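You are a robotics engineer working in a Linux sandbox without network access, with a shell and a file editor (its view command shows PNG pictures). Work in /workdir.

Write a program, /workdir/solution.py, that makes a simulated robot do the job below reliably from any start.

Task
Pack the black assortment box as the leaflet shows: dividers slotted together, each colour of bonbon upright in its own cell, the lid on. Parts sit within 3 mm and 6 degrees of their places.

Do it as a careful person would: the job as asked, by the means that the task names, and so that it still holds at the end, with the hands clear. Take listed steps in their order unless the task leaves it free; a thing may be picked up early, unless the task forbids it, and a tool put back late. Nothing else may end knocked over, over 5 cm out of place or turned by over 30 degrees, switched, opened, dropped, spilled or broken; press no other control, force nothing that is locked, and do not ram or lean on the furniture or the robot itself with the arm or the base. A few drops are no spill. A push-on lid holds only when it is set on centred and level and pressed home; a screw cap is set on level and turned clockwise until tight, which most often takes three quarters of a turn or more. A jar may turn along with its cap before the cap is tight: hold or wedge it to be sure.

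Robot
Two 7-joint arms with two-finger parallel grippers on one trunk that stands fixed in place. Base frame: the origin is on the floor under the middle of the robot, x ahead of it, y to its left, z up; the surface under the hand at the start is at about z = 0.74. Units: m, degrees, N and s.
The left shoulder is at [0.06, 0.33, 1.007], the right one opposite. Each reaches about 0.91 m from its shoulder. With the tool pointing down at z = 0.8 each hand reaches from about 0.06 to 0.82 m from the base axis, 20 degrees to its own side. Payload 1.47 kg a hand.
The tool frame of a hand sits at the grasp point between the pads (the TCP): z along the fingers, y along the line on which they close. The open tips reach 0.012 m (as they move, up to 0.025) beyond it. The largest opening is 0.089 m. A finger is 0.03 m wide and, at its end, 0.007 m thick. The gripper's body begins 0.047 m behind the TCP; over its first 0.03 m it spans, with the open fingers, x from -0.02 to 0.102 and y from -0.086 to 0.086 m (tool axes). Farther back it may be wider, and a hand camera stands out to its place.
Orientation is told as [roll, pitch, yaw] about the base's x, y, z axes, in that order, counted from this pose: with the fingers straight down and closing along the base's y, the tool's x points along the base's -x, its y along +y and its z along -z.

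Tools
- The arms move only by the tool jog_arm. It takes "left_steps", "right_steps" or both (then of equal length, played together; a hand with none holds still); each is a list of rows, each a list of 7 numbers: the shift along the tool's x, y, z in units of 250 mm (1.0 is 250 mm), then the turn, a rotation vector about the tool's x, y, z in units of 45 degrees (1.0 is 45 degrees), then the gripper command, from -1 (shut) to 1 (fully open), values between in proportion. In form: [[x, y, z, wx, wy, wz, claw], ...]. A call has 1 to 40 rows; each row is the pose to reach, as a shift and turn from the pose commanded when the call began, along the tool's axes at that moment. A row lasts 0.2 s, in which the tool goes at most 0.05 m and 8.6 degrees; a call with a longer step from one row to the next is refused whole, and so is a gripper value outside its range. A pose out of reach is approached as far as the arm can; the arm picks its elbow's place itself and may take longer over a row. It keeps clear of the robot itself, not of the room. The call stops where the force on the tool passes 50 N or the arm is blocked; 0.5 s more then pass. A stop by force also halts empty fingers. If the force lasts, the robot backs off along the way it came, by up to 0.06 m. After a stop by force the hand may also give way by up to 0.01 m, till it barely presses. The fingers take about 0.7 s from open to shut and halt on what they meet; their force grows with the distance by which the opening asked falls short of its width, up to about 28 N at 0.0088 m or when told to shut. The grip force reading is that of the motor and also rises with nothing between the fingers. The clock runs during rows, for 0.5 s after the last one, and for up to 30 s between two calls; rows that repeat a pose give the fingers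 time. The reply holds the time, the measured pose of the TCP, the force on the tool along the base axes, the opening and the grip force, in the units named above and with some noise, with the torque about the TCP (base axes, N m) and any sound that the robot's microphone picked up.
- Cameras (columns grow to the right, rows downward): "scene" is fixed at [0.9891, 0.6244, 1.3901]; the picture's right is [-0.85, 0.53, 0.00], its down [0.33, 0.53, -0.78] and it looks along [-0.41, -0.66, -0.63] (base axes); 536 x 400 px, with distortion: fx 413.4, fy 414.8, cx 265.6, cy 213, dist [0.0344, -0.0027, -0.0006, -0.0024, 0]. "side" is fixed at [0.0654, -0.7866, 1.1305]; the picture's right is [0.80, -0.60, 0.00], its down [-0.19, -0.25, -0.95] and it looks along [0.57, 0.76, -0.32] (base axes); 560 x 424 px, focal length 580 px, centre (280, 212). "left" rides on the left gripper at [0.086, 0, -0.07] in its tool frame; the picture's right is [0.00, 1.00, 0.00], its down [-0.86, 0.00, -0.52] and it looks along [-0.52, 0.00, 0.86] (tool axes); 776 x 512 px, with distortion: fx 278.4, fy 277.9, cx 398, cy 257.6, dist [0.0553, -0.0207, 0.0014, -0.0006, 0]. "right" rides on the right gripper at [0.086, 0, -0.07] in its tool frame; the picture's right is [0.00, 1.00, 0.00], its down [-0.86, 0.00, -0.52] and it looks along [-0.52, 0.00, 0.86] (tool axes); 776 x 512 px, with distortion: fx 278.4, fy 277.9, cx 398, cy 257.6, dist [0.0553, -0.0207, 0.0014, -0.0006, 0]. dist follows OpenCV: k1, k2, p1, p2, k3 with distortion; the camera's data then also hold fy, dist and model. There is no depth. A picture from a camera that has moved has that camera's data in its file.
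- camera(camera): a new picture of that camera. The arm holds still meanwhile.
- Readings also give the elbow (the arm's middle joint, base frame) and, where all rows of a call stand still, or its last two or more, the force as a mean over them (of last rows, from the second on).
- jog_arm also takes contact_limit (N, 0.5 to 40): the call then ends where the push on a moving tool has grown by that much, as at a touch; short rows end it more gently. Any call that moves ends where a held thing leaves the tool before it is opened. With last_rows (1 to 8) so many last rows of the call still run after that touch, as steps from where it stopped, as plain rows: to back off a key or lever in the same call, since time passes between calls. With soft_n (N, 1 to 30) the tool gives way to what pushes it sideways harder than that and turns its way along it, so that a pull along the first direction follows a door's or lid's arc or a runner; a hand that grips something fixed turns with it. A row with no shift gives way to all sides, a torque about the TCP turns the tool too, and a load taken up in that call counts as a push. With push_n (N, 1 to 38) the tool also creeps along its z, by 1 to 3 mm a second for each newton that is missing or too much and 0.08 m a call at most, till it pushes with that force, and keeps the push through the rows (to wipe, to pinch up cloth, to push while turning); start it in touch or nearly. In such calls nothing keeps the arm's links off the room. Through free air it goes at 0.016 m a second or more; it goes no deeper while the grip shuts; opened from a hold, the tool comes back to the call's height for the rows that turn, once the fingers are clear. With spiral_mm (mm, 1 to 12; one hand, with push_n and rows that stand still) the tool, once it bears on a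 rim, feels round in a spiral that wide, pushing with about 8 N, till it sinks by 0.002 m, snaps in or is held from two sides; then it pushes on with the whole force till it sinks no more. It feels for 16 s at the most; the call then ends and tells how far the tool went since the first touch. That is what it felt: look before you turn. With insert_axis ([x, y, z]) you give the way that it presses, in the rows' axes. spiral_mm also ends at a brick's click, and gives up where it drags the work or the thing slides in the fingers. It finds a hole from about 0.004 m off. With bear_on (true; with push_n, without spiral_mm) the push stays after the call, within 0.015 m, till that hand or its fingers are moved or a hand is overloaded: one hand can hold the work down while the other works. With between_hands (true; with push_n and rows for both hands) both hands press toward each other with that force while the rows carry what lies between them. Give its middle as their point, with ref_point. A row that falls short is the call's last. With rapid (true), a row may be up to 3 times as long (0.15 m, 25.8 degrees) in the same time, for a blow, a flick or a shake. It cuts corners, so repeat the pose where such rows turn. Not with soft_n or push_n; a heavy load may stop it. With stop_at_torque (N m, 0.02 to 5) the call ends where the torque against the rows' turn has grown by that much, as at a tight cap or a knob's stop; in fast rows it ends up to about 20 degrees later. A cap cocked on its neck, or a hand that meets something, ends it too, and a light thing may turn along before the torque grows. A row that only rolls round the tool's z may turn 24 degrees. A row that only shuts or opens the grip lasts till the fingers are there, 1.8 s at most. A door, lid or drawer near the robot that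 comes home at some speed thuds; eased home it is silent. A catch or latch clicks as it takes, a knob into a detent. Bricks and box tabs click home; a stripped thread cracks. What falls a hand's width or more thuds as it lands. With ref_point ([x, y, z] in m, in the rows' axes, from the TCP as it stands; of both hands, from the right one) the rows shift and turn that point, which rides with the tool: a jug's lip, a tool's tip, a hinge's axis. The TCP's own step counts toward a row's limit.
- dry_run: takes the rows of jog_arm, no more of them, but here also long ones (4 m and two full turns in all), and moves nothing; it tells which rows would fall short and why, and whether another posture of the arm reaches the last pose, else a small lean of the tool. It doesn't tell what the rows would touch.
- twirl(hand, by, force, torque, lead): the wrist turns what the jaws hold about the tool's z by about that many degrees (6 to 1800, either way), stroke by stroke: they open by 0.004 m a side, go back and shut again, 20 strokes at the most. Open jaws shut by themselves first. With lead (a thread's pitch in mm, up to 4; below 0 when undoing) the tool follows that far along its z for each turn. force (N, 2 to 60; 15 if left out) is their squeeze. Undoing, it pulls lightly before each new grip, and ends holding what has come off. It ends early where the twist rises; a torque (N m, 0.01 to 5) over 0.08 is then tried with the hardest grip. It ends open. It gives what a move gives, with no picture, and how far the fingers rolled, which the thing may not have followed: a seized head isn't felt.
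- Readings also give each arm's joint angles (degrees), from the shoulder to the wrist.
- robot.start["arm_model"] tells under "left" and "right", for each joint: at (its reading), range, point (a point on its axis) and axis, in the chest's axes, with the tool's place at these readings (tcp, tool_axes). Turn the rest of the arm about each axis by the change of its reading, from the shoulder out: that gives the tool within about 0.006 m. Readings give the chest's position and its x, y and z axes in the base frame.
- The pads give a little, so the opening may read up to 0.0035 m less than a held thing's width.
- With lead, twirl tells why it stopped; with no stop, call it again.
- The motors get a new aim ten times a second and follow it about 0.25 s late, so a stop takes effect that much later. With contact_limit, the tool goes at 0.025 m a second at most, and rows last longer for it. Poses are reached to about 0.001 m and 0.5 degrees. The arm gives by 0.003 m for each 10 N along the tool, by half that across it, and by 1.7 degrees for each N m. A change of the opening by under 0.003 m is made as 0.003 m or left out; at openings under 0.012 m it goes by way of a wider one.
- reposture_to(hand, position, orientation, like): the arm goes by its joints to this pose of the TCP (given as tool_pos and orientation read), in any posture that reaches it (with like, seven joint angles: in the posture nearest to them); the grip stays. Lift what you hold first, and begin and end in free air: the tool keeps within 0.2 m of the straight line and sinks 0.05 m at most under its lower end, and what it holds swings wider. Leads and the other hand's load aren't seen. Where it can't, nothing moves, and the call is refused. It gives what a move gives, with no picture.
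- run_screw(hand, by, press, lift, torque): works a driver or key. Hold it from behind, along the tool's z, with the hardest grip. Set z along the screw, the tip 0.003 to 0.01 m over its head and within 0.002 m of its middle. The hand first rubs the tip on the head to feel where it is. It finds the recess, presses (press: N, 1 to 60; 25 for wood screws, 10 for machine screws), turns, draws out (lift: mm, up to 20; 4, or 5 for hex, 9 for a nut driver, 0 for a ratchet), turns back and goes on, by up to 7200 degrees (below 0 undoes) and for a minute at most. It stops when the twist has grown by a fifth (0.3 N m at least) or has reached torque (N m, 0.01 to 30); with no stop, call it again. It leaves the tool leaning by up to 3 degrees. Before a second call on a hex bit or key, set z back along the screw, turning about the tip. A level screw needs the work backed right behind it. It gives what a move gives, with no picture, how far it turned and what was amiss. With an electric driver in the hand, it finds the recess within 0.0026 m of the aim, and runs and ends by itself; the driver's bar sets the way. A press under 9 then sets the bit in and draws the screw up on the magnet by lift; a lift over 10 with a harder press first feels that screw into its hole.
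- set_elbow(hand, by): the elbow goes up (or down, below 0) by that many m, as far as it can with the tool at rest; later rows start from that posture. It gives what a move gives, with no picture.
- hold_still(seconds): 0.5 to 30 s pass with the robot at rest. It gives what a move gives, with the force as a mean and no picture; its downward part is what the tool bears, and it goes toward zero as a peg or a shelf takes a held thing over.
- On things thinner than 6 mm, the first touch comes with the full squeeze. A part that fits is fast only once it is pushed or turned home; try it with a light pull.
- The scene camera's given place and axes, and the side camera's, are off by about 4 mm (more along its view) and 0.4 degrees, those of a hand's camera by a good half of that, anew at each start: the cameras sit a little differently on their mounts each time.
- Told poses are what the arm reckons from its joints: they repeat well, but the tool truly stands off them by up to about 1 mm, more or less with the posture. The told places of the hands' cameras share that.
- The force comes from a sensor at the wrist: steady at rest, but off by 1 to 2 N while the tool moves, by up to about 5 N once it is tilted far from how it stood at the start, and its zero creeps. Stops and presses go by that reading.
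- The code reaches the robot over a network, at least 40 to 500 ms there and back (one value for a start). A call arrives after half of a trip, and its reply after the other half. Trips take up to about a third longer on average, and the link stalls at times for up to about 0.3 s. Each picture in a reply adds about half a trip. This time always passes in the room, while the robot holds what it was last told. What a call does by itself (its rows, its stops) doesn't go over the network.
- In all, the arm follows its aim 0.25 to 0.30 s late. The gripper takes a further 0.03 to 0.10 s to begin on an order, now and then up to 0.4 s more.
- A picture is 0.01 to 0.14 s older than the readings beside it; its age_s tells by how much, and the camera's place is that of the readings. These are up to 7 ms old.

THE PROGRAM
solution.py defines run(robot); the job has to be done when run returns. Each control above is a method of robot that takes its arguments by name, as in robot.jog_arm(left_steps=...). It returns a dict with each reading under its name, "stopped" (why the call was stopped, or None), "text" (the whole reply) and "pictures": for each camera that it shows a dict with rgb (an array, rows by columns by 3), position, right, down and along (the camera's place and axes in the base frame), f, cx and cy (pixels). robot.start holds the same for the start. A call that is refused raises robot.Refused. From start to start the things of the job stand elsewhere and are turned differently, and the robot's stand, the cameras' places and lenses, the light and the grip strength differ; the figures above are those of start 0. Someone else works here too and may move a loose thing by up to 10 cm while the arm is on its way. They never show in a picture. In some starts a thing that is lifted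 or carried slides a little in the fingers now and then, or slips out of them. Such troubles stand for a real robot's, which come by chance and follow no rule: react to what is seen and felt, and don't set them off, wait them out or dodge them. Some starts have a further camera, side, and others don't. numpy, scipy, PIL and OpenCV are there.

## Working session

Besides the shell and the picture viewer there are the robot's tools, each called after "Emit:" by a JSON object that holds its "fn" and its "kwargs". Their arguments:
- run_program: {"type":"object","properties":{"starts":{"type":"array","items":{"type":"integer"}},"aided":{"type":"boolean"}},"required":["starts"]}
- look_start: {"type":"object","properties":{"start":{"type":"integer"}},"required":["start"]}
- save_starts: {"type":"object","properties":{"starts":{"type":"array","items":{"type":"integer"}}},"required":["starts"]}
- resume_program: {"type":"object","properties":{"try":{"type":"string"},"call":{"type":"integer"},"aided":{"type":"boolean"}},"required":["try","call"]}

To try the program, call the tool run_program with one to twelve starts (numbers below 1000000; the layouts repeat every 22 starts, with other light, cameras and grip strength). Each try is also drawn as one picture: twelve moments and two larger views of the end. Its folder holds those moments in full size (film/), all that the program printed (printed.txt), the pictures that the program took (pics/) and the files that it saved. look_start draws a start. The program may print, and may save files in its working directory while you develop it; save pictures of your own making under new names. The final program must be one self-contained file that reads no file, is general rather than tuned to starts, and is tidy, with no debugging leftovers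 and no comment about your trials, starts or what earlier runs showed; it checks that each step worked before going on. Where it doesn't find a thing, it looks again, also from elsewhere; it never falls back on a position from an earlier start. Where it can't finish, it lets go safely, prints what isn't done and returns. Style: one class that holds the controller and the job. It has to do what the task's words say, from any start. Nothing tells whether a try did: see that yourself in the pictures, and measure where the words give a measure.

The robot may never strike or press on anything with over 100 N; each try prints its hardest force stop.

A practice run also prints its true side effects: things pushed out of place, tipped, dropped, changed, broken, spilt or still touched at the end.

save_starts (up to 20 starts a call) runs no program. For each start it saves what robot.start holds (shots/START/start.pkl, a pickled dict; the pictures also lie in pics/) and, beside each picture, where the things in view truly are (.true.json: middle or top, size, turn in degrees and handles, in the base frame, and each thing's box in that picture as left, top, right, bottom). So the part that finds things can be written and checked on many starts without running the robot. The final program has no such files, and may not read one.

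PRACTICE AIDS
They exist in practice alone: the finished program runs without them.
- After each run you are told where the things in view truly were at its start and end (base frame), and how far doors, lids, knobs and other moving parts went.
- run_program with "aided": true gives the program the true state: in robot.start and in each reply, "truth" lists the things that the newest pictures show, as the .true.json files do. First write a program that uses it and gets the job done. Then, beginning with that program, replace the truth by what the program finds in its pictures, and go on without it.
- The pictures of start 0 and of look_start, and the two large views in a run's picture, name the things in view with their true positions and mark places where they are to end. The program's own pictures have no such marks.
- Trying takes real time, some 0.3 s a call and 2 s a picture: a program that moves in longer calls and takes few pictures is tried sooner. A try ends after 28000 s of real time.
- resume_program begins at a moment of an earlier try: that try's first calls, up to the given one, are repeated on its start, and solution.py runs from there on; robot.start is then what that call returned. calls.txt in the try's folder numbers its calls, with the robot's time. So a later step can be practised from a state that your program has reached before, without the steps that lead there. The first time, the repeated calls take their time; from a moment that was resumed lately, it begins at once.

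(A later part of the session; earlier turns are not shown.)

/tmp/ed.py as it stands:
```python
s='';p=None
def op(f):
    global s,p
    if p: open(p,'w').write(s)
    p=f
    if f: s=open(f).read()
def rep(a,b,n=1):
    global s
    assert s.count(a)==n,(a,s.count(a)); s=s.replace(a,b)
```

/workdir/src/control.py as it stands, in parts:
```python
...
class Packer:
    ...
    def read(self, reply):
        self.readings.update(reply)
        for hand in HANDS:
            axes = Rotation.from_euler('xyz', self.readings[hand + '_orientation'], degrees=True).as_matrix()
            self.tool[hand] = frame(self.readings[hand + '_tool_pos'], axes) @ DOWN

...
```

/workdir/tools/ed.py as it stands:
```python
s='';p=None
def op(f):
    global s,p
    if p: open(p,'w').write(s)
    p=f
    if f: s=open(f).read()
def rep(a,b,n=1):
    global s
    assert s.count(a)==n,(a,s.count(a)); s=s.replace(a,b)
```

```bash
cd /workdir && cat /tmp/e.py
```

```text
exec(open('tools/ed.py').read()); op('src/vision.py')
rep('''STANCES = [np.eye(4)] + [turn(Z, yaw) @ turn(Y, tilt) for tilt in (26, 56, 88, 118) for yaw in range(0, 360, 24)]
''','''STANCES = [np.eye(4)] + [turn(Z, yaw) @ turn(Y, tilt) for tilt in (26, 56, 88) for yaw in range(0, 360, 24)]
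UPTURNED = [turn(Y, 180)] + [turn(Z, yaw) @ turn(Y, tilt) for tilt in (120, 150) for yaw in range(0, 360, 45)]
''')
rep("for stance in STANCES[:1] + STANCES[1::2]]","for stance in STANCES[:1] + STANCES[1::2] + UPTURNED]")
rep('''def find_bonbons(view, allowed):
    """The bonbons in sight at the places that allowed accepts, the clearest first, all taken as upright."""
    grid = table_grid(0.003) + 0.016 * Z
''','''def find_bonbons(view, allowed, height=0.016):
    """The bonbons in sight at the places that allowed accepts, the clearest first, all taken as upright."""
    grid = table_grid(0.003) + height * Z
''')
rep('''def find_in_cell(name, seat, view):
    """The bonbon that stands upright in a cell, seen from above."""
    fits = [fit_thing(name, seat @ frame((x, y, 0)), [view], (3, 3, 0.3, 0, 0, 0))
            for x, y in product((-0.004, 0, 0.004), repeat=2)]
    return next((found for found in good(fits, 0.4, 14)[:1] if has_its_colour(found, view)), None)
''','''def brightened(view):
    return changed(view, image=2 * view.image)


def fit_in_cell(name, seat, view):
    """The best fit of an upright bonbon in a cell, which is dim, seen from above."""
    return max((fit_thing(name, seat @ frame((x, y, 0)), [brightened(view)], (3, 3, 0.3, 0, 0, 0))
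                for x, y in product((-0.004, 0, 0.004), repeat=2)), key=lambda found: found.share * found.count)


def offset_in_cell(name, seat, view):
    """How far a bonbon stands from the middle of its cell; None if it isn't seen upright there."""
    found = fit_in_cell(name, seat, view)
    if found.share > 0.6 and found.count >= 22 and has_its_colour(found, view):
        return (found.pose - seat)[:3, 3] * (1, 1, 0)
    return None


def find_filled(name, seats, view):
    """The one of these cells that holds a bonbon, in whatever stance, or None."""
    shares = [best_stance(fit_in_cell(name, seat, view), [brightened(view)]).share for seat in seats]
    return seats[np.argmax(shares)] if max(shares) > 0.6 else None
''')
op('src/control.py')
rep('''        hand = 'left' if place[1] > -0.02 else 'right'
        views = [self.look_down(hand, place + shift, 0.23) for shift in [(-0.035, -0.035, 0), (0.035, 0.035, 0)]]
        if not self.refit_box(views[1]).seen:
            self.find_box(views)
        self.go_through(name, views)

    def go_through(self, name, views):
        """Notes what views of one hand show, and a divider of this name that is out of its holder."""
        known = [thing for thing in self.obstacles() if thing.name in DIVIDERS]
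        fallen = find_fallen(name, views, known, lambda points: read_map(self.to_tall, points) > 0) if name in DIVIDERS else []
        for view in views:
            self.notice(view)
        for divider in fallen:
            heights = [seen.pose[2, 3] - divider.pose[2, 3] for seen in self.sightings_of(divider) if seen.hidden]
            if lean(divider.pose) > 10 or not any(abs(height) < 0.003 for height in heights):
                self.remember(divider)
''','''        views = [self.look_down(nearer_hand(place), place + (shift, shift, 0), 0.23) for shift in (-0.035, 0.035)]
        if not self.refit_box(views[1]).seen:
            self.find_box(views)
        self.go_through(name, views)

    def go_through(self, name, views):
        """Notes what views of one hand show, and a thing of this name that a fall has made hard to know."""
        known = self.obstacles()
        for view in views:
            self.notice(view)
        if name in DIVIDERS:
            for divider in find_fallen(name, views, [thing for thing in known if thing.name in DIVIDERS], self.is_table):
                heights = [seen.pose[2, 3] - divider.pose[2, 3] for seen in self.sightings_of(divider) if seen.hidden]
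                if lean(divider.pose) > 10 or not any(abs(height) < 0.003 for height in heights):
                    self.remember(divider)
        elif name in FLAVOURS:
            # On its head any bonbon shows only its brown cup, and passes for a further espresso.
            for seen in self.obstacles():
                if seen.name == 'espresso' != name and all(apart(seen.pose, old.pose) > 0.02 for old in known):
                    seen.name, seen.votes = name, 0.7

    def search_box(self, name):
        """Looks for a bonbon that has fallen on the dividers or into a cell; from a cell it is lifted out."""
        for _ in range(4):
            view = self.look_down(nearer_hand(self.box[:3, 3]), self.box[:3, 3], 0.2)
            box, height = self.refit_box(view).pose, FLOOR + HIGH + DOME_HEIGHT
            for bonbon in find_bonbons(view, lambda points: within(box, BOX_OUTSIDE, points), height):
                if bonbon.name == name and bonbon.pose[2, 3] > TABLE + height - 0.008:
                    return self.remember(bonbon)
            seat = find_filled(name, [box @ CELLS[other] for other in CELLS if other not in dict(self.done)], view)
            if seat is None or self.lift_out(name, seat):
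                return None
''')
rep('''        if not surest(0.6) and name in self.last_seen:
            self.search(name, self.last_seen[name])
''','''        if not surest(0.6) and name in self.last_seen and name in FLAVOURS:
            self.search_box(name)
        if not surest(0.6) and name in self.last_seen:
            self.search(name, self.last_seen[name])
''')
rep('''    def is_open_table(self, points):
        return (read_map(self.to_tall, points) > 0) & ~within(self.box, BOX_OUTSIDE, points)
''','''    def is_table(self, points):
        return read_map(self.to_tall, points) > 0

    def is_open_table(self, points):
        return self.is_table(points) & ~within(self.box, BOX_OUTSIDE, points)
''')
rep('''def shortfall(''','''def nearer_hand(place):
    return 'left' if place[1] > -0.02 else 'right'


def shortfall(''')
rep('''            if seen.share > 0.55 and apart(seen.pose, thing.pose) < 0.015 and (near or has_its_colour(seen, view)):
''','''            known = near or lean(seen.pose) > 100 or has_its_colour(seen, view)
            if known and seen.share > 0.55 and apart(seen.pose, thing.pose) < 0.015:
''')
s=open('src/control.py').read() if 0 else None
rep('''        return self.centre_bonbons(hand, [load.name])

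    def centre_bonbons(self, hand, names):
        """Looks down into these cells and pushes each bonbon to the middle; False if one doesn't stand there."""
        misses = 0
        for _ in range(4 + len(names)):
            middle = apply(self.box, np.mean([CELLS[name][:3, 3] for name in names], 0))
            view = self.look_down(hand, middle + (-0.02 * misses, 0, 0), 0.18)
            seats = self.refit_box(view).pose @ [CELLS[name] for name in names]
            found = [find_in_cell(name, seat, view) for name, seat in zip(names, seats)]
            if not all(found):
                misses += 1
                if misses == 2:
                    return False
                continue
            offset, seat = max((((seen.pose - seat)[:3, 3] * (1, 1, 0), seat) for seen, seat in zip(found, seats)),
                               key=lambda pair: norm(pair[0]))
            if norm(offset) < 0.002:
                break
            hand = self.nudge(seat[:3, 3], offset)
        return True

    def nudge(self, middle, offset):
        """Pushes a bonbon back by its offset with one finger tip, just over the dividers. Returns the hand used."""
        gap, height = 0.026, HIGH - DOME_HEIGHT + 0.0012
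        hand, tool = min(((hand, with_tips_at(pointing(middle + offset, bearing(offset) + side), gap, middle[2] + height))
                          for hand in HANDS for side in (-90, 90)), key=lambda pair: self.strain(*pair))
        push = offset + unit(offset) * (gap / 2 - np.sqrt(DOME ** 2 - height ** 2))
        self.park(but=hand)
        self.gap[hand] = gap
        if self.travel(hand, raised(tool, 0.015)) and self.move(hand, tool, 0.003, contact_limit=3):
            self.settle(hand, tool, 0.0006)
            self.move(hand, frame(-push) @ self.aim[hand], 0.001, contact_limit=3)
        self.move(hand, frame(0.02 * Z + 0.004 * unit(offset)) @ self.aim[hand], 0.005)
        return hand
''','''        return self.centre(hand, load.name)

    def centre(self, hand, name):
        """Looks down into a bonbon's cell and pushes it to the middle; True once it is seen upright there."""
        misses = 0
        for pushes in range(7):
            view = self.look_down(hand, (self.box @ CELLS[name])[:3, 3] - 0.012 * misses * X, 0.18)
            seat = self.refit_box(view).pose @ CELLS[name]
            offset = offset_in_cell(name, seat, view)
            if offset is None:
                misses += 1
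            elif norm(offset) < (0.002 if pushes < 4 else 0.0026):
                return True
            else:
                hand = self.nudge(seat[:3, 3], offset)
            if misses == 3:
                break
        return False

    def straddle(self, place, way, gap):
        """Sets a hand's fingers along a way about a place in a cell, just over the dividers.

        Returns the hand, the pose meant for it and whether it got there.
        """
        tips = place[2] - DOME_HEIGHT + HIGH + 0.0012
        hand, tool = min(((hand, with_tips_at(pointing(place, bearing(way) + side), gap, tips))
                          for hand in HANDS for side in (-90, 90)), key=lambda pair: self.strain(*pair))
        self.park(but=hand)
        self.gap[hand] = gap
        there = self.travel(hand, raised(tool, 0.015)) and self.move(hand, tool, 0.003, contact_limit=3)
        return hand, tool, there and self.settle(hand, tool, 0.0006)

    def nudge(self, middle, offset):
        """Pushes a bonbon back by its offset with one finger tip. Returns the hand used."""
        hand, _, there = self.straddle(middle + offset, offset, 0.026)
        if there:
            self.move(hand, frame(-offset - 0.0046 * unit(offset)) @ self.aim[hand], 0.001, contact_limit=3)
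        self.move(hand, frame(0.02 * Z + 0.004 * unit(offset)) @ self.aim[hand], 0.005)
        return hand

    def lift_out(self, name, seat):
        """Takes a bonbon from a cell to the table; True if the fingers got hold of it.

        One finger pushes it to the wall and goes down behind it, the other stays over the low rim.
        """
        out = self.box[:3, 1] * np.sign((seat - self.box)[:3, 3] @ self.box[:3, 1])
        grip = grip_at(pointing((0, 0, 0.004), 0), 0.034, 0.024, 2 * DOME, 0)
        hand, tool, there = self.straddle(seat[:3, 3], out, grip.wide)
        if there:
            self.move(hand, frame(0.0115 * out) @ tool, 0.0015, contact_limit=3)
            tool = frame(0.0055 * out) @ tool
            self.move(hand, tool, 0.003)
            self.settle(hand, tool, 0.0006)
            self.move(hand, raised(self.aim[hand], RIM - FLOOR - HIGH - 0.0004), 0.001, contact_limit=2)
            for gap in (grip.tight + 0.003, grip.tight):
                if self.readings[hand + '_finger_gap'] < self.gap[hand] + 0.0015:
                    self.set_gap(hand, gap)
        if not self.holding(hand, grip):
            self.let_go(hand, grip.wide)
            return False
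        self.loads[hand] = Record(name=name, hand=hand, grip=grip, held=inv(grip.pose))
        self.start_afresh(name, hand)
        return True

    def check_cells(self):
        """One look at all the cells, and a closer one wherever it leaves a doubt."""
        view = self.look_down('left', self.box[:3, 3], 0.18)
        box = self.refit_box(view).pose
        for name, seat in CELLS.items():
            offset = offset_in_cell(name, box @ seat, view)
            if (offset is None or norm(offset) > 0.0022) and not self.centre('left', name):
                raise RuntimeError(f'the {name} no longer stands in the middle of its cell')
''')
rep('''                if name == 'lid' and not self.centre_bonbons('left', list(CELLS)):
                    raise RuntimeError('a bonbon no longer stands in its cell')
''','''                if name == 'lid':
                    self.check_cells()
''')
op('tools/devwrap.py')
rep("_bs0, _fc0, _ff0 = best_stance, find_in_cell, find_fallen","_bs0, _fc0, _ff0 = best_stance, fit_in_cell, find_fallen")
rep('''def find_in_cell(n, seat, v):
    f = _fc0(n, seat, v)
    _line(f, seat, 'CELL') if f else L('   !! CELL none', n); return f
''','''def fit_in_cell(n, seat, v):
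    f = _fc0(n, seat, v); _line(f, seat, 'CELL'); return f
_oc0 = offset_in_cell
def offset_in_cell(n, seat, v):
    o = _oc0(n, seat, v)
    if o is None: L('   !! CELL none', n)
    return o
''')
rep("if 'find_' not in w and 'best_stance' not in w:","if 'find_' not in w and 'best_stance' not in w and 'fit_in_cell' not in w:")
rep("'set_down', 'start_afresh')","'set_down', 'start_afresh', 'search_box', 'lift_out')")
op(None)
```

```bash
cd /workdir && wc -l src/*.py tools/*.py && cat build.sh && cat tools/ed.py && cat /tmp/x.py
```

```text
   723 src/control.py
   613 src/vision.py
    61 tools/base.py
    43 tools/boxfit.py
    17 tools/chk.py
    28 tools/col.py
   100 tools/devwrap.py
    34 tools/dims.py
    58 tools/dims2.py
     9 tools/ed.py
    71 tools/eng.py
    26 tools/fing.py
    59 tools/joint.py
    16 tools/mont.py
    24 tools/rv.py
    15 tools/show.py
    12 tools/summ.py
    23 tools/summ2.py
    35 tools/t1.py
    22 tools/t2.py
    18 tools/t3.py
    15 tools/t4.py
  2022 total
#!/bin/sh
# ./build.sh dev|final
cd /workdir
cat src/vision.py src/control.py > /tmp/sol.py
[ "$1" = dev ] && cat tools/devwrap.py >> /tmp/sol.py
[ -n "$2" ] && cat "$2" >> /tmp/sol.py
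python -m py_compile /tmp/sol.py && cp /tmp/sol.py solution.py && wc -l solution.py
s='';p=None
def op(f):
    global s,p
    if p: open(p,'w').write(s)
    p=f
    if f: s=open(f).read()
def rep(a,b,n=1):
    global s
    assert s.count(a)==n,(a,s.count(a)); s=s.replace(a,b)
def run(robot):
    t = robot.hold_still(seconds=0.5)['t']
    best = None
    for nm in ('026_start17', '026_start20', '026_start3'):
        call = int([l for l in open(f'/workdir/runs/{nm}/log.txt') if 'PUT cherry' in l][0].split()[-1])
        tt = float([l for l in open(f'/workdir/runs/{nm}/calls.txt') if l.startswith(f'{call} ')][0].split()[1])
        if best is None or abs(tt + 1.5 - t) < best[0]: best = (abs(tt + 1.5 - t), nm, call)
    L(best)
    try:
        s = revive(robot, best[1], best[2]); rnd = np.random.default_rng(int(t) + SEED)
        for name, home in CELLS.items():
            seat = frame((rnd.uniform(-0.06, 0.06), rnd.uniform(-0.04, 0.04), FLOOR + DOME_HEIGHT))
            load = s.fetch(name, [seat @ turn(Z, yaw) for yaw in range(0, 360, 30)])
            s.travel(load.hand, s.over(s.box, load, 0.061))
            s.let_go(load.hand, 0.044)
            s.start_afresh(name, load.hand)
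            L('!! DROP', name, _r(seat[:2, 3], 1e3, 0), [(_r(apply(inv(s.box), x['centre']), 1e3, 0), x['tilt']) for x in _S.cur if name in x['name']])
            s.put(name, home); s.done.append((name, home))
        s.check_cells()
    except Exception: L('!!', _tb.format_exc()); print(_tb.format_exc()[-300:])
    dump()
SEED = 0
```

```bash
cd /workdir && python - <<'EOF'
t=open('/tmp/e.py').read()
i=t.index("op('src/control.py')")
t="exec(open('tools/ed.py').read())\n"+t[i:]
t=t.replace("s=open('src/control.py').read() if 0 else None\n","")
open('/tmp/e2.py','w').write(t)
EOF
python /tmp/e2.py && ./build.sh dev /tmp/x.py && cat src/vision.py
```

```text
1525 solution.py
"""Packs the black assortment box: the dividers, a bonbon in each cell, then the lid.

Lengths are in metres and angles in degrees. A pose is a 4 x 4 matrix. The frame of the box, a
divider or the lid lies in the middle of its foot with x along its length; that of a bonbon lies
in the middle of its dome. Things are found with the hand cameras: roughly by their colour, then
exactly by fitting the edges of their shape to the pictures.
"""
from contextlib import suppress
from itertools import product
from types import SimpleNamespace as Record

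import cv2
import numpy as np
from numpy.linalg import inv, norm
from scipy.spatial.transform import Rotation

# The table and the things of the job.
TABLE = 0.74
AREA, MAP_CELL = np.array([(0.26, -0.75), (1.10, 0.60)]), 0.004
BOX_INSIDE, BOX_OUTSIDE, BOX_FLANGE = (0.0619, 0.041), (0.0648, 0.0437), 0.0489
FLOOR, RIM, PITCH = 0.0062, 0.022, 0.042
DIVIDERS = {'long divider': 0.123, 'short divider': 0.081}
THICK, HIGH, BEVEL = 0.0024, 0.022, 0.0007
HOLDER_FLOOR, HOLDER_DEPTH, SLAB = 0.004, 0.008, 0.008
DOME, DARK_CORE, DOME_HEIGHT, CUP_TOP = 0.014, 0.0134, 0.012, -0.0013
LID_TOP, BOW_TOP, LID_SEAT = 0.0338, 0.0496, 0.006

# Half the length, half the width and the height of each thing with corners.
BLOCKS = {'box': (*BOX_OUTSIDE, RIM), 'lid': (0.069, 0.048, LID_TOP),
          **{name: (length / 2, THICK / 2, HIGH) for name, length in DIVIDERS.items()}}

# Tones are log red/green, log green/blue and log brightness, each relative to the wood.
GREY = np.array([-0.11, -0.19])
FLAVOURS = {'cherry': (0.80, -0.12, -0.35), 'lime': (-0.32, 0.57, -0.28),
            'lemon': (0.00, 0.85, -0.1), 'coconut': (-0.10, -0.16, 0.2),
            'apricot': (0.38, 0.51, -0.12), 'espresso': (0.12, -0.08, -0.8),
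            'rose': (0.25, -0.33, -0.05), 'blueberry': (0.15, -0.75, -0.15)}

# What grows across an edge, going outward, as weights of red, green and blue.
FROM_DARK, FROM_GOLD, FROM_RED, ANY = (0.5, 0.4, 0.1), (-0.5, -0.4, 0.9), (-0.9, 0.6, 0.3), (0, 0, 0)

X, Y, Z = np.eye(3)
OPEN = 0.0887


def changed(record, **changes):
    return Record(**{**vars(record), **changes})


# Geometry

def frame(place=(0, 0, 0), axes=np.eye(3)):
    pose = np.eye(4)
    pose[:3, :3], pose[:3, 3] = axes, place
    return pose


def turn(axis, angle):
    return frame(axes=Rotation.from_rotvec(np.radians(angle) * axis).as_matrix())


def apply(pose, points):
    return np.asarray(points) @ pose[:3, :3].T + pose[:3, 3]


def unit(vectors):
    return vectors / (norm(vectors, axis=-1, keepdims=True) + 1e-12)


def wrap(angle):
    return (angle + 180) % 360 - 180


def bearing(vector):
    return np.degrees(np.arctan2(vector[1], vector[0]))


def lean(pose):
    """The angle between a thing's z axis and the vertical."""
    return np.degrees(np.arccos(np.clip(pose[2, 2], -1, 1)))


def lean_alike(a, b):
    return a[:3, 2] @ b[:3, 2] > 0.96


def apart(a, b):
    return norm(a[:3, 3] - b[:3, 3])


def tip_depth(gap):
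    """How far the finger tips reach beyond the TCP at this opening."""
    return np.sqrt(0.05 ** 2 - (gap / 2 - 0.0105) ** 2) - 0.0249


CAMERA = frame((0.086, 0, -0.07), np.array([(0, 1, 0), (-0.8559, 0, -0.5172), (-0.5172, 0, 0.8559)]).T)


# Pictures

def told_camera(picture):
    axes = np.array([picture['right'], picture['down'], picture['along']]).T
    return frame(picture['position'], Rotation.from_matrix(axes).as_matrix())


def make_view(picture, tool, mount, gap):
    """A hand camera's picture with its lens, its place, its tones and the part clear of the fingers."""
    view = Record(focal=np.array([picture['f'], picture.get('fy', picture['f'])]),
                  centre=np.array([picture['cx'], picture['cy']]),
                  dist=np.array(picture.get('dist', np.zeros(5)), float),
                  image=cv2.GaussianBlur(picture['rgb'].astype(np.float32), (0, 0), 0.6),
                  tool=tool, camera=mount, gap=gap)
    view.clear = np.zeros(view.image.shape[:2], np.uint8)
    view.clear[3:int(view.centre[1] + 0.7 * view.focal[1]), 3:-3] = 1
    tip, half = tip_depth(gap), gap / 2
    sections = [[(0.0155, half, 0.0075, tip), (0.017, half, 0.008, tip - 0.02)],
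                [(0.017, half, 0.012, tip - 0.018), (0.017, half, 0.018, tip - 0.04)],
                [(0.014, half, 0.02, tip - 0.038), (0.018, 0.004, 0.052, -0.056)]]
    for side, section in product((-1, 1), sections):
        corners = [(s * x, side * (y + t * width), z) for x, y, width, z in section for s in (-1, 1) for t in (0, 1)]
        cv2.fillConvexPoly(view.clear, cv2.convexHull(project(view, corners).round().astype(np.int32)), 0)
    view.camera = tool @ mount
    logs = np.log(view.image + 4) - wood_colour(view)
    view.tone = np.dstack([-np.diff(logs), logs.max(2)]).astype(np.float32)
    return view


def wood_colour(view):
    """The log colour of the table top: the commonest hue near that of wood."""
    pixels = view.image[::4, ::4][view.clear[::4, ::4] > 0]
    logs = np.log(pixels[pixels[:, 1] >= min(50, np.median(pixels[:, 1]))] + 4)
    hues, hue = -np.diff(logs), np.array([0.17, 0.28])
    for radius in (0.22, 0.12, 0.07, 0.05):
        distance = norm(hues - hue, axis=1)
        near = distance <= max(radius, distance.min())
        hue = np.median(hues[near], 0)
    return np.median(logs[near], 0)


def project(view, points):
    local = (np.asarray(points) - view.camera[:3, 3]) @ view.camera[:3, :3]
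    x, y = (local[..., k] / np.maximum(local[..., 2], 1e-3) for k in (0, 1))
    k1, k2, p1, p2, k3 = view.dist
    r = np.minimum(x * x + y * y, 3.0)
    gain = 1 + r * (k1 + r * (k2 + r * k3))
    bent = np.stack([x * gain + 2 * p1 * x * y + p2 * (r + 2 * x * x),
                     y * gain + 2 * p2 * x * y + p1 * (r + 2 * y * y)], -1)
    return np.clip(bent * view.focal + view.centre, -5000, 5000)


def on_level(view, pixels, height):
    """Where the rays through these pixels meet the level plane at this height."""
    lens = np.array([(view.focal[0], 0, view.centre[0]), (0, view.focal[1], view.centre[1]), (0, 0, 1)])
    flat = cv2.undistortPoints(np.array(pixels, float).reshape(-1, 1, 2), lens, view.dist).reshape(-1, 2)
    rays = np.c_[flat, np.ones(len(flat))] @ view.camera[:3, :3].T
    return view.camera[:3, 3] + rays * (view.camera[2, 3] - height) / np.maximum(-rays[:, 2:], 0.05)


def sample(image, pixels):
    """The image at these pixels, 0 outside it."""
    flat = pixels.reshape(-1, 1, 2).astype(np.float32)
    parts = [cv2.remap(image, flat[k:k + 30000], None, cv2.INTER_LINEAR) for k in range(0, len(flat), 30000)]
    return np.concatenate(parts or [image[:0, 0, None]]).reshape(pixels.shape[:-1] + image.shape[2:])


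def patches(view, mask, height):
    """The patches of a mask that are wholly in sight, as rectangles on the level plane at this height."""
    bridge = 1 + 2 * int(np.ceil(0.004 * view.focal[0] / (view.camera[2, 3] - height)))
    mask = cv2.morphologyEx(mask.astype(np.uint8), cv2.MORPH_CLOSE, np.ones((bridge, bridge), np.uint8)) & view.clear
    inside = cv2.erode(view.clear, np.ones((3, 3), np.uint8))
    for contour in cv2.findContours(mask, cv2.RETR_LIST, cv2.CHAIN_APPROX_NONE)[0]:
        if len(contour) < 40 or not inside[contour[:, 0, 1], contour[:, 0, 0]].all():
            continue
        outline = on_level(view, contour[:, 0], height)[:, :2]
        middle, sides, yaw = cv2.minAreaRect(outline.astype(np.float32))
        if ((AREA[0] < middle) & (middle < AREA[1])).all():
            yield Record(length=max(sides), width=min(sides),
                         pose=frame((*middle, TABLE)) @ turn(Z, yaw + 90 * (sides[1] > sides[0])))


def table_grid(step):
    x, y = np.meshgrid(*(np.arange(low, high, step) for low, high in AREA.T), indexing='ij')
    return np.dstack([x, y, np.full_like(x, TABLE)])


# Shapes. Each gives the edges seen from an eye as rows of point, tangent, outward and colour change.

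def edges_at(points, tangents, outward, change):
    return np.stack(np.broadcast_arrays(points, tangents, outward, change), 1)


def edge(start, end, outward, change, count):
    start, run = np.array(start, float), np.subtract(end, start)
    return edges_at(start + np.outer((np.arange(count) + 0.5) / count, run), unit(run), outward, change)


def finger_edges(gap):
    """The fingers in the frame in which the camera is meant to sit."""
    tip, parts = tip_depth(gap), []
    for side in (-1, 1):
        def at(x, y, z):
            return x / 1000, side * (gap / 2 + y / 1000), tip + z / 1000
        parts += [edge(at(-14.43, 0.07, -8), at(-14.43, 0.07, -26), -side * Y, FROM_DARK, 14),
                  edge(at(8, 0.19, -0.49), at(-8, 0.19, -0.49), -side * Y, FROM_DARK, 14),
                  edge(at(16.09, 6.92, -6), at(16.09, 6.92, -15), side * Y, FROM_DARK, 8),
                  edge(at(8.04, 13.9, -19), at(8.04, 13.9, -31), side * Y, FROM_DARK, 10),
                  edge(at(13.74, 2.8, 0.67), at(13.74, 5.2, 0.67), Z, FROM_DARK, 8)]
    edges = np.concatenate(parts)
    edges[:, 0] -= CAMERA[:3, 3]
    edges[:, :3] = edges[:, :3] @ CAMERA[:3, :3]
    return edges


def box_edges(eye):
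    parts = []
    for k, side in product((0, 1), (-1, 1)):
        out, along = side * (X, Y)[k], (Y, X)[k]
        foot = (0.071, BOX_FLANGE)[k]
        steps = [(BOX_OUTSIDE[k], 0.0201), (foot, 0.006), (foot, 0.0)]
        reach, height = max(steps, key=lambda step: (step[0] - eye @ out) / (eye[2] - step[1]))
        if k == 1 or reach < foot:
            middle = out * reach + Z * height
            parts.append(edge(middle - 0.036 * along, middle + 0.036 * along, out, FROM_DARK, 24))
        middle = out * BOX_INSIDE[k] + Z * (RIM if eye @ out > BOX_INSIDE[k] else FLOOR)
        for low, high in ([(-34, -9), (9, 34)], [(-54, -30), (-12, 12), (30, 54)])[k]:
            parts.append(edge(middle + along * low / 1000, middle + along * high / 1000, -out, FROM_DARK, 10))
    return np.concatenate(parts)


def block_edges(eye, low, high, change, counts):
    """The outline of an upright block between two corners."""
    middle, half = np.add(low, high) / 2, np.subtract(high, low) / 2
    parts = []
    for k, s, t in product(range(3), (-1, 1), (-1, 1)):
        along, a, b = np.roll(np.eye(3), -k, 0) * [[1], [s], [t]]
        centre = middle + (a + b) * half
        if counts[k] and ((eye - centre) @ a > 0) != ((eye - centre) @ b > 0):
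            parts.append(edge(centre - 0.9 * along * half, centre + 0.9 * along * half, a + b, change, counts[k]))
    return np.concatenate(parts)


def divider_edges(eye, length, hidden):
    """A divider's outline with its bevelled foot; where the foot is hidden, also the ends of its bright top."""
    corner = np.array((length / 2, THICK / 2, HIGH))
    edges = block_edges(eye, corner * (-1, -1, hidden / HIGH), corner, FROM_GOLD, (24, 4, 8 * (hidden < HIGH)))
    edges[:, 0, 0] *= np.interp(edges[:, 0, 2], (0, 0.001), (1 - 2 * BEVEL / length, 1))
    return np.r_[edges, block_edges(eye, corner * (-1, -1, 1), corner, FROM_GOLD, (0, 6, 0))] if hidden else edges


def lid_edges(eye):
    """The ribbon and the bow: the rest of the lid is clear."""
    parts = []
    for end, side in product((-1, 1), (-1, 1)):
        parts.append(edge((end * 0.036, side * 0.0039, LID_TOP), (end * 0.064, side * 0.0039, LID_TOP),
                          side * Y, FROM_RED, 10))
        if side * eye[1] < 0.008:
            parts.append(edge((end * 0.014, side * 0.0077, BOW_TOP), (end * 0.02, side * 0.0077, BOW_TOP),
                              side * Y, FROM_RED, 4))
        if side > 0 and end * eye[0] < 0.06:
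            parts.append(edge((end * 0.0692, -0.003, LID_TOP), (end * 0.0692, 0.003, LID_TOP), end * X, FROM_RED, 10))
    return np.concatenate(parts)


def bonbon_edges(eye, flavour):
    """The dome's outline, the foot of its paper cup and, where the dome is the lighter, the cup's rim."""
    sight, around, dark = unit(eye), np.radians(np.arange(0, 360, 10))[:, None], flavour == 'espresso'
    across = unit(np.cross(sight, Z + 1e-3 * X))
    out = np.cos(around) * across + np.sin(around) * np.cross(across, sight)
    share = DOME / norm(eye)
    size = DARK_CORE if dark and sight[2] > 0.92 else DOME
    points = size * (share * sight + np.sqrt(1 - share ** 2) * out)
    parts = [edges_at(points, np.cross(sight, out), out, FROM_DARK if dark else ANY)[points[:, 2] > CUP_TOP + 0.001]]
    out = np.cos(around) * X + np.sin(around) * Y
    for radius, height, way in [(0.0132, -DOME_HEIGHT, -Z), (0.0139, CUP_TOP, Z)][:2 - dark]:
        points = radius * out + height * Z
        facing = (unit(eye - points) * out).sum(1) * (-1 if way[2] < 0 and eye[2] < height else 1)
        parts.append(edges_at(points, np.cross(Z, out), way, FROM_DARK)[facing > 0.12])
    if abs(sight[2]) < 0.8:
        parts += [edge(side * 0.0134 * across - 0.011 * Z, side * 0.0143 * across - 0.002 * Z,
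                       side * across, FROM_DARK, 3) for side in (-1, 1)]
    return np.concatenate(parts)


# Fitting

def edge_offsets(view, pixels, normals, change, reach):
    """How far along each normal the strongest edge of the right kind lies, and whether there is one."""
    steps = np.arange(-reach - 1.5, reach + 1.6, 0.5)
    profile = sample(view.image, pixels[:, None] + steps[:, None] * normals[:, None])
    slope = (profile[:, 4:] + profile[:, 3:-1] - profile[:, 1:-3] - profile[:, :-4]) / 2
    slope = np.where(change.any(1)[:, None], (slope * change[:, None]).sum(2), norm(slope, axis=2) / 1.4)
    best = slope[:, 1:-1].argmax(1) + 1
    before, peak, after = (slope[np.arange(len(best)), best + k] for k in (-1, 0, 1))
    offsets = steps[best + 2] + 0.25 * (before - after) / np.minimum(before - 2 * peak + after, -1e-6)
    found = (peak > 8) & (peak >= before) & (peak >= after)
    return np.where(found, offsets, 0), found


def fit(shape, pose, views, slack, reaches=(6, 4, 2, 2)):
    """Moves a pose until the edges of its shape lie on those in the pictures.

    slack holds the expected error of the pose along (mm) and about (degrees) its own axes. The
    result also tells how many edge points were confirmed, their share of those in sight, and the
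    doubt that is left about the place along each axis.
    """
    stiffness = np.diag(1 / np.r_[np.array(slack[:3]) / 1000, np.radians(slack[3:])].clip(1e-6) ** 2)
    moved = np.zeros(6)
    for reach in reaches:
        rows = []
        for view in views:
            local = changed(view, camera=inv(pose) @ view.camera)
            edges = shape(local.camera[:3, 3])
            edges = edges[sample(view.clear, project(local, edges[:, 0])) > 0]
            pixels = project(local, edges[:, 0])
            flow = (project(local, edges[:, :1] + 1e-5 * np.eye(3)) - pixels[:, None]) / 1e-5
            tangents, outward = (np.einsum('nk,nkj->nj', edges[:, k], flow) for k in (1, 2))
            normals = unit(tangents[:, ::-1] * (-1, 1))
            normals *= np.sign((normals * outward).sum(1, keepdims=True))
< truncated lines 320-324 >
...s[:, 6], rows[:, 7] > 0
        step = np.zeros(6)
        for k in range(8):
            misfit = (offsets - effect @ step) / max(0.6, reach * 0.6 ** k / 1.5)
            weights = found / (1 + misfit ** 2) ** 2 / (0.2 + 0.003 * len(rows))
            doubt = inv(effect.T * weights @ effect + stiffness)
            step = doubt @ (effect.T @ (weights * offsets) - stiffness @ moved)
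        moved += step
        pose = pose @ frame(step[:3], Rotation.from_rotvec(step[3:]).as_matrix())
    count = (found & (abs(offsets - effect @ step) < 1)).sum()
    return Record(pose=pose, count=count, share=count / max(len(rows), 1), doubt=np.sqrt(doubt.diagonal()[:3]))


def fit_mount(views):
    """The true place of a hand camera on its gripper, from where it sees the open fingers."""
    edges = finger_edges(views[0].gap)
    views = [changed(view, camera=frame(), clear=np.ones_like(view.clear)) for view in views]
    return CAMERA @ inv(fit(lambda eye: edges, frame(), views, (3, 3, 3, 0.23, 0.23, 0.23), (14, 8, 4, 2, 2)).pose)


# Finding things

def good(fits, share, count):
    """The fits that the pictures confirm, the best first."""
    return sorted((f for f in fits if f.share > share and f.count >= count), key=lambda f: -f.share * f.count)


def fit_thing(name, pose, views, slack, reaches=(5, 3, 2, 2), hidden=0.0):
    """Fits the shape that goes with a thing's name."""
    def shape(eye):
        if name in DIVIDERS:
            return divider_edges(eye, DIVIDERS[name], hidden)
        return bonbon_edges(eye, name) if name in FLAVOURS else {'box': box_edges, 'lid': lid_edges}[name](eye)
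    return Record(name=name, hidden=hidden, **vars(fit(shape, pose, views, slack, reaches)))


def refine(thing, views, reaches=(4, 3, 2, 2)):
    """Fits a thing anew, leaving it as free to lean as the place where it stands allows."""
    if thing.name in FLAVOURS:
        slack = (3, 3, 3, *[6 * (lean(thing.pose) > 1)] * 2, 0)
    else:
        slack = (3, 3, 0.8, 0, 0, 3) if thing.hidden else (3, 3, 3, 2, 2, 3)
    return fit_thing(thing.name, thing.pose, views, slack, reaches, thing.hidden)


def find_boxes(view):
    guesses = [p.pose for p in patches(view, view.tone[..., 2] < -0.7, TABLE + RIM / 2)
               if 0.115 < p.length < 0.19 and 0.075 < p.width < 0.15]
    return good((fit_thing('box', pose, [view], (8, 8, 1, 0, 0, 5), (8, 5, 3, 2)) for pose in guesses), 0.6, 80)


def find_lids(view):
    red = (view.tone[..., 0] > 0.3) & (view.tone[..., 0] - view.tone[..., 1] > 0.55)
    guesses = [p.pose for p in patches(view, red, TABLE + LID_TOP) if 0.11 < p.length < 0.18 and p.width < 0.06]
    return good((fit_thing('lid', pose, [view], (6, 6, 4, 1, 2, 8), (8, 5, 3, 2)) for pose in guesses), 0.65, 30)


def is_gold(tone):
    return (tone[..., 1] > 0.25) & (abs(tone[..., 0]) < 0.25)


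def find_dividers(view):
    """The dividers that stand in the holder."""
    fits = []
    for patch in patches(view, is_gold(view.tone), TABLE + 0.019):
        if 0.07 < patch.length < 0.15 and patch.width < 0.025:
            name = 'long divider' if patch.length > 0.11 else 'short divider'
            pose = patch.pose @ frame(HOLDER_FLOOR * Z)
            fits.append(fit_thing(name, pose, [view], (4, 3, 1, 0, 0, 3), hidden=HOLDER_DEPTH))
    return good(fits, 0.6, 25)


def gold_image(view, known):
    """1 where a view shows gold, -1 where it doesn't, 0 on the fingers and on known dividers."""
    gold = np.float32(2 * is_gold(view.tone) - 1) * view.clear
    for thing in known:
        length, width, height = np.add(BLOCKS[thing.name], 0.0015)
        corners = apply(thing.pose, list(product((-length, length), (-width, width), (0, height))))
        cv2.fillConvexPoly(gold, cv2.convexHull(project(view, corners).round().astype(np.int32)), 0)
    return cv2.GaussianBlur(gold, (0, 0), 0.8)


def sift_poses(name, places, views, golds):
    """The poses near these places in which a divider covers the most gold, bred from random ones."""
    random = np.random.default_rng(0)
    face = np.array(list(product(np.linspace(-0.48, 0.48, 13) * DIVIDERS[name], [0], (-0.009, 0, 0.009))))
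    trials = np.c_[random.choice(places, 6000), random.uniform((0, -20, 0), (180, 20, 180), (6000, 3))]
    for spread in (1.0, 0.7, 0.5, 0.35, 0.25, 0.15, 0.1):
        axes = Rotation.from_euler('xyz', trials[:, 3:], degrees=True).as_matrix()
        points = trials[:, None, :3] + face @ axes.transpose(0, 2, 1)
        score = sum(sample(gold, project(view, points)).mean(1)
                    * (0.12 + abs((unit(trials[:, :3] - view.camera[:3, 3]) * axes[..., 1]).sum(1)))
                    for view, gold in zip(views, golds))
        best = np.argsort(-score)[:80]
        poses = [frame(trials[k, :3], axes[k]) @ frame(-HIGH / 2 * Z) for k in best[:40:8]]
        trials = np.tile(trials[best], (30, 1))
        trials[80:] += spread * random.normal(0, (0.005, 0.005, 0.004, 14, 5, 5), trials[80:].shape)
    return poses


def find_fallen(name, views, known, allowed):
    """The divider that lies or stands anyhow and isn't one of the known ones; it takes two views."""
    golds, grid = [gold_image(view, known) for view in views], table_grid(0.002)
    layers = grid + np.arange(0.001, 0.04, 0.004)[:, None, None, None] * Z
    golden = sum(sample(gold, project(view, layers)) for view, gold in zip(views, golds)) > 1.2
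    spots = cv2.dilate(np.uint8(golden.any(0) & allowed(grid)), np.ones((4, 4), np.uint8))
    count, labels, boxes, _ = cv2.connectedComponentsWithStats(spots)
    poses = [pose for k in range(1, count) if 0.002 * np.hypot(*boxes[k, 2:4]) > 0.06
             for pose in sift_poses(name, layers[golden & (labels == k)], views, golds)]
    fits = [fit_thing(name, pose, views, (4, 4, 4, 10, 4, 4), (8, 5, 3, 2, 2)) for pose in poses]
    return [right_way_up(found, views) for found in good(fits, 0.6, 50) if found.doubt[0] < 0.001][:1]


def right_way_up(divider, views):
    """A divider's fit, turned over if its slots show at the other edge, and levelled if it lies nearly flat."""
    long = divider.name == 'long divider'
    slots = list(product((-PITCH / 2, PITCH / 2) if long else [0], [0], HIGH * long + (1 - 2 * long) * np.r_[3:8] / 1000))

    def closed(pose):
        return np.mean([sample(view.tone, project(view, apply(pose, slots)))[:, 1] for view in views]) - 0.08 * pose[2, 2]

    def rolled(angle):
        return divider.pose @ frame(HIGH / 2 * Z) @ turn(X, angle) @ frame(-HIGH / 2 * Z)

    roll = (bearing(divider.pose[2, 1:3]) + 90) % 180 - 90
    roll = roll if abs(roll) < 15 else 0.0
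    return changed(divider, pose=min(rolled(roll), rolled(roll + 180), key=closed))


def facing_axes(view, places):
    """For each place, two axes square to the line of sight and the direction to the camera."""
    sight = unit(view.camera[:3, 3] - places)
    across = unit(np.cross(Y, sight))
    return np.stack([across, np.cross(sight, across), sight], -2)


def tones_round(view, places, offsets):
    """The tones at these offsets, square to the line of sight, from each place."""
    return sample(view.tone, project(view, places[:, None] + offsets @ facing_axes(view, places)[:, :2]))


def likeness(tones, flavour):
    """From 0 to 1: how well tones suit a flavour's dome, in glare or in shade."""
    hue, known = tones[..., :2] - GREY, FLAVOURS[flavour][:2] - GREY
    strength = (hue @ known / (known @ known)).clip(0.58, 1.3)
    shade = (abs(tones[..., 2] - FLAVOURS[flavour][2]) - 0.3).clip(0)
    return (1.4 - np.hypot(norm(hue - strength[..., None] * known, axis=-1), 0.5 * shade) / 0.14).clip(0, 1)


RING = np.array([turn(Z, angle)[:2, 0] for angle in range(0, 360, 30)])
STANCES = [np.eye(4)] + [turn(Z, yaw) @ turn(Y, tilt) for tilt in (26, 56, 88) for yaw in range(0, 360, 24)]
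UPTURNED = [turn(Y, 180)] + [turn(Z, yaw) @ turn(Y, tilt) for tilt in (120, 150) for yaw in range(0, 360, 45)]


def match_bonbon(view, place):
    """The flavour and pose of a bonbon near a place that best explain the tones there."""
    cell, half, search = 0.0014, 14, 6
    steps = cell * np.arange(-half - search, half + search + 1)
    offsets = np.dstack(np.meshgrid(steps, steps, indexing='ij'))
    tones = tones_round(view, place[None], offsets.reshape(-1, 2)).reshape(offsets.shape[:2] + (3,))
    dark = np.interp(-tones[..., 2], (0.2, 0.6, 1.4), (0, 0.5, 1))
    layers = np.float32([likeness(tones, flavour) for flavour in FLAVOURS] + [dark])
    windows = np.lib.stride_tricks.sliding_window_view(layers, (2 * half + 1,) * 2, (1, 2))
    windows = windows.reshape(len(FLAVOURS) + 1, (2 * search + 1) ** 2, -1)

    axes = facing_axes(view, place)
    ups = np.array([axes @ stance[:3, 2] for stance in STANCES])
    flat = offsets[search:-search, search:-search].reshape(-1, 2)
    slant, way = norm(ups[:, :2], axis=1), unit(ups[:, :2] + 1e-9)
    along, across = flat @ way.T, flat @ (way[:, ::-1] * (-1, 1)).T
    bulge = abs(ups[:, 2]) * np.sqrt((0.0137 ** 2 - across ** 2).clip(0))
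    height = np.sqrt((DOME ** 2 - (flat ** 2).sum(1, keepdims=True)).clip(0))
    dome = (height > 0) & (along * slant + height * ups[:, 2] > CUP_TOP)
    cup = (abs(across) < 0.0137) & (along > -DOME_HEIGHT * slant - bulge) & (along < CUP_TOP * slant + bulge) & ~dome
    in_dome, in_cup = windows[:-1] @ np.float32(dome), windows[-1] @ np.float32(cup)
    score = in_dome + in_cup - 0.4 * (dome | cup).sum(0)
    score[..., 0] += 12
    flavour, shift, stance = np.unravel_index(score.argmax(), score.shape)
    shift_xy = cell * (np.array(divmod(shift, 2 * search + 1)) - search)
    return Record(flavour=list(FLAVOURS)[flavour], pose=frame(place + shift_xy @ axes[:2]) @ STANCES[stance],
                  dome=(in_dome[flavour, shift, stance] + 1) / (dome[:, stance].sum() + 2),
                  cup=(in_cup[shift, stance] + 20) / (cup[:, stance].sum() + 20))


def find_bonbons(view, allowed, height=0.016):
    """The bonbons in sight at the places that allowed accepts, the clearest first, all taken as upright."""
    grid = table_grid(0.003) + height * Z
    pixels = project(view, grid)
    likely = (sample(view.clear, pixels) > 0) & (norm(sample(view.tone, pixels), axis=2) > 0.17) & allowed(grid)
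    inner, outer = (tones_round(view, grid[likely], radius * RING) for radius in (0.0095, 0.0185))
    score = np.zeros(likely.shape, np.float32)
    score[likely] = (norm(outer - inner, axis=2) / 0.35).clip(0, 1).mean(1)
    score = cv2.blur(score, (2, 2))
    peaks = (score > 0.45) & (score == cv2.dilate(score, np.ones((9, 9), np.uint8)))
    fits = []
    for place in grid[peaks][np.argsort(-score[peaks])][:40]:
        match = match_bonbon(view, place)
        if match.dome > 0.6 and match.cup > 0.45:
            tilt = 8 * (lean(match.pose) > 1)
            fits.append(fit_thing(match.flavour, match.pose, [view], (3, 3, 4, tilt, tilt, 0), (4, 3, 2, 2)))
    fits = [changed(found, pose=frame(found.pose[:3, 3])) for found in good(fits, 0.6, 16)]
    return [f for k, f in enumerate(fits) if all(apart(f.pose, other.pose) > 0.022 for other in fits[:k])]


def shifted(bonbon, seen):
    """A new fit of a bonbon, turned as the bonbon was thought to be."""
    return changed(seen, pose=frame(seen.pose[:3, 3], bonbon.pose[:3, :3]))


def has_its_colour(bonbon, view):
    return likeness(tones_round(view, bonbon.pose[None, :3, 3], 0.007 * RING), bonbon.name).mean() > 0.3


def best_stance(bonbon, views):
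    """A bonbon fitted anew: as it was thought to stand, unless another stance suits the views much better."""
    best = refine(bonbon, views)
    if best.share < 0.8:
        place = frame(best.pose[:3, 3])
        others = [fit_thing(bonbon.name, place @ stance, views, (3, 3, 3, *[10 * (lean(stance) > 1)] * 2, 0), (7, 4, 3, 2, 2))
                  for stance in STANCES[:1] + STANCES[1::2] + UPTURNED]
        other = max(others, key=lambda found: found.share - lean(found.pose) / 1000)
        if other.share - lean(other.pose) / 1000 > best.share - lean(best.pose) / 1000 + 0.07:
            best = other
    for level in (TABLE + DOME_HEIGHT, TABLE + SLAB + DOME_HEIGHT):
        if lean(best.pose) < 8 and abs(best.pose[2, 3] - level) < 0.0035:
            best = fit_thing(best.name, frame((*best.pose[:2, 3], level)), views, (3, 3, 0.3, 0, 0, 0), (4, 3, 2, 2))
    return best


def brightened(view):
    return changed(view, image=2 * view.image)


def fit_in_cell(name, seat, view):
    """The best fit of an upright bonbon in a cell, which is dim, seen from above."""
    return max((fit_thing(name, seat @ frame((x, y, 0)), [brightened(view)], (3, 3, 0.3, 0, 0, 0))
                for x, y in product((-0.004, 0, 0.004), repeat=2)), key=lambda found: found.share * found.count)


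def offset_in_cell(name, seat, view):
    """How far a bonbon stands from the middle of its cell; None if it isn't seen upright there."""
    found = fit_in_cell(name, seat, view)
    if found.share > 0.6 and found.count >= 22 and has_its_colour(found, view):
        return (found.pose - seat)[:3, 3] * (1, 1, 0)
    return None


def find_filled(name, seats, view):
    """The one of these cells that holds a bonbon, in whatever stance, or None."""
    shares = [best_stance(fit_in_cell(name, seat, view), [brightened(view)]).share for seat in seats]
    return seats[np.argmax(shares)] if max(shares) > 0.6 else None


def bare_table(views):
    """The cells of the table's map in which one of the views shows wood."""
    grid = table_grid(MAP_CELL)
    bare = np.zeros(grid.shape[:2], bool)
    for view in views:
        pixels = project(view, grid)
        tone = sample(view.tone, pixels)
        wood = (sample(view.clear, pixels) > 0) & (norm(tone[..., :2], axis=2) < 0.11) & (tone[..., 2] > -0.7)
        _, labels, sizes, _ = cv2.connectedComponentsWithStats(
            cv2.morphologyEx(np.uint8(wood), cv2.MORPH_OPEN, np.ones((3, 3), np.uint8)), connectivity=4)
        bare |= (labels > 0) & (sizes[labels, cv2.CC_STAT_AREA] * MAP_CELL ** 2 > 0.008)
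    return bare


def distance_map(taken):
    return cv2.distanceTransform(np.uint8(~taken), cv2.DIST_L2, 5).clip(0, 1000) * MAP_CELL


def read_map(distances, points):
    cells = ((points[..., :2] - AREA[0]) / MAP_CELL).round().astype(int).clip(0, np.array(distances.shape) - 1)
    return distances[cells[..., 0], cells[..., 1]]


def within(pose, half, points):
    """Which points lie over a rectangle of these half sides about a pose."""
    return (abs(apply(inv(pose), points)[..., :2]) < half).all(-1)


def distance_to(thing, points):
    """Roughly how far points are from a thing's surface; the box counts with its walls alone."""
    local = apply(inv(thing.pose), points)
    if thing.name in FLAVOURS:
        return norm(local, axis=1) - DOME
    length, width, height = BLOCKS[thing.name]
    level = (abs(local[:, :2]) - (length, width)).max(1)
    if thing.name == 'box':
        level = np.maximum(level, -0.003 - level)
    return np.maximum(level, abs(local[:, 2] - height / 2) - height / 2)
```

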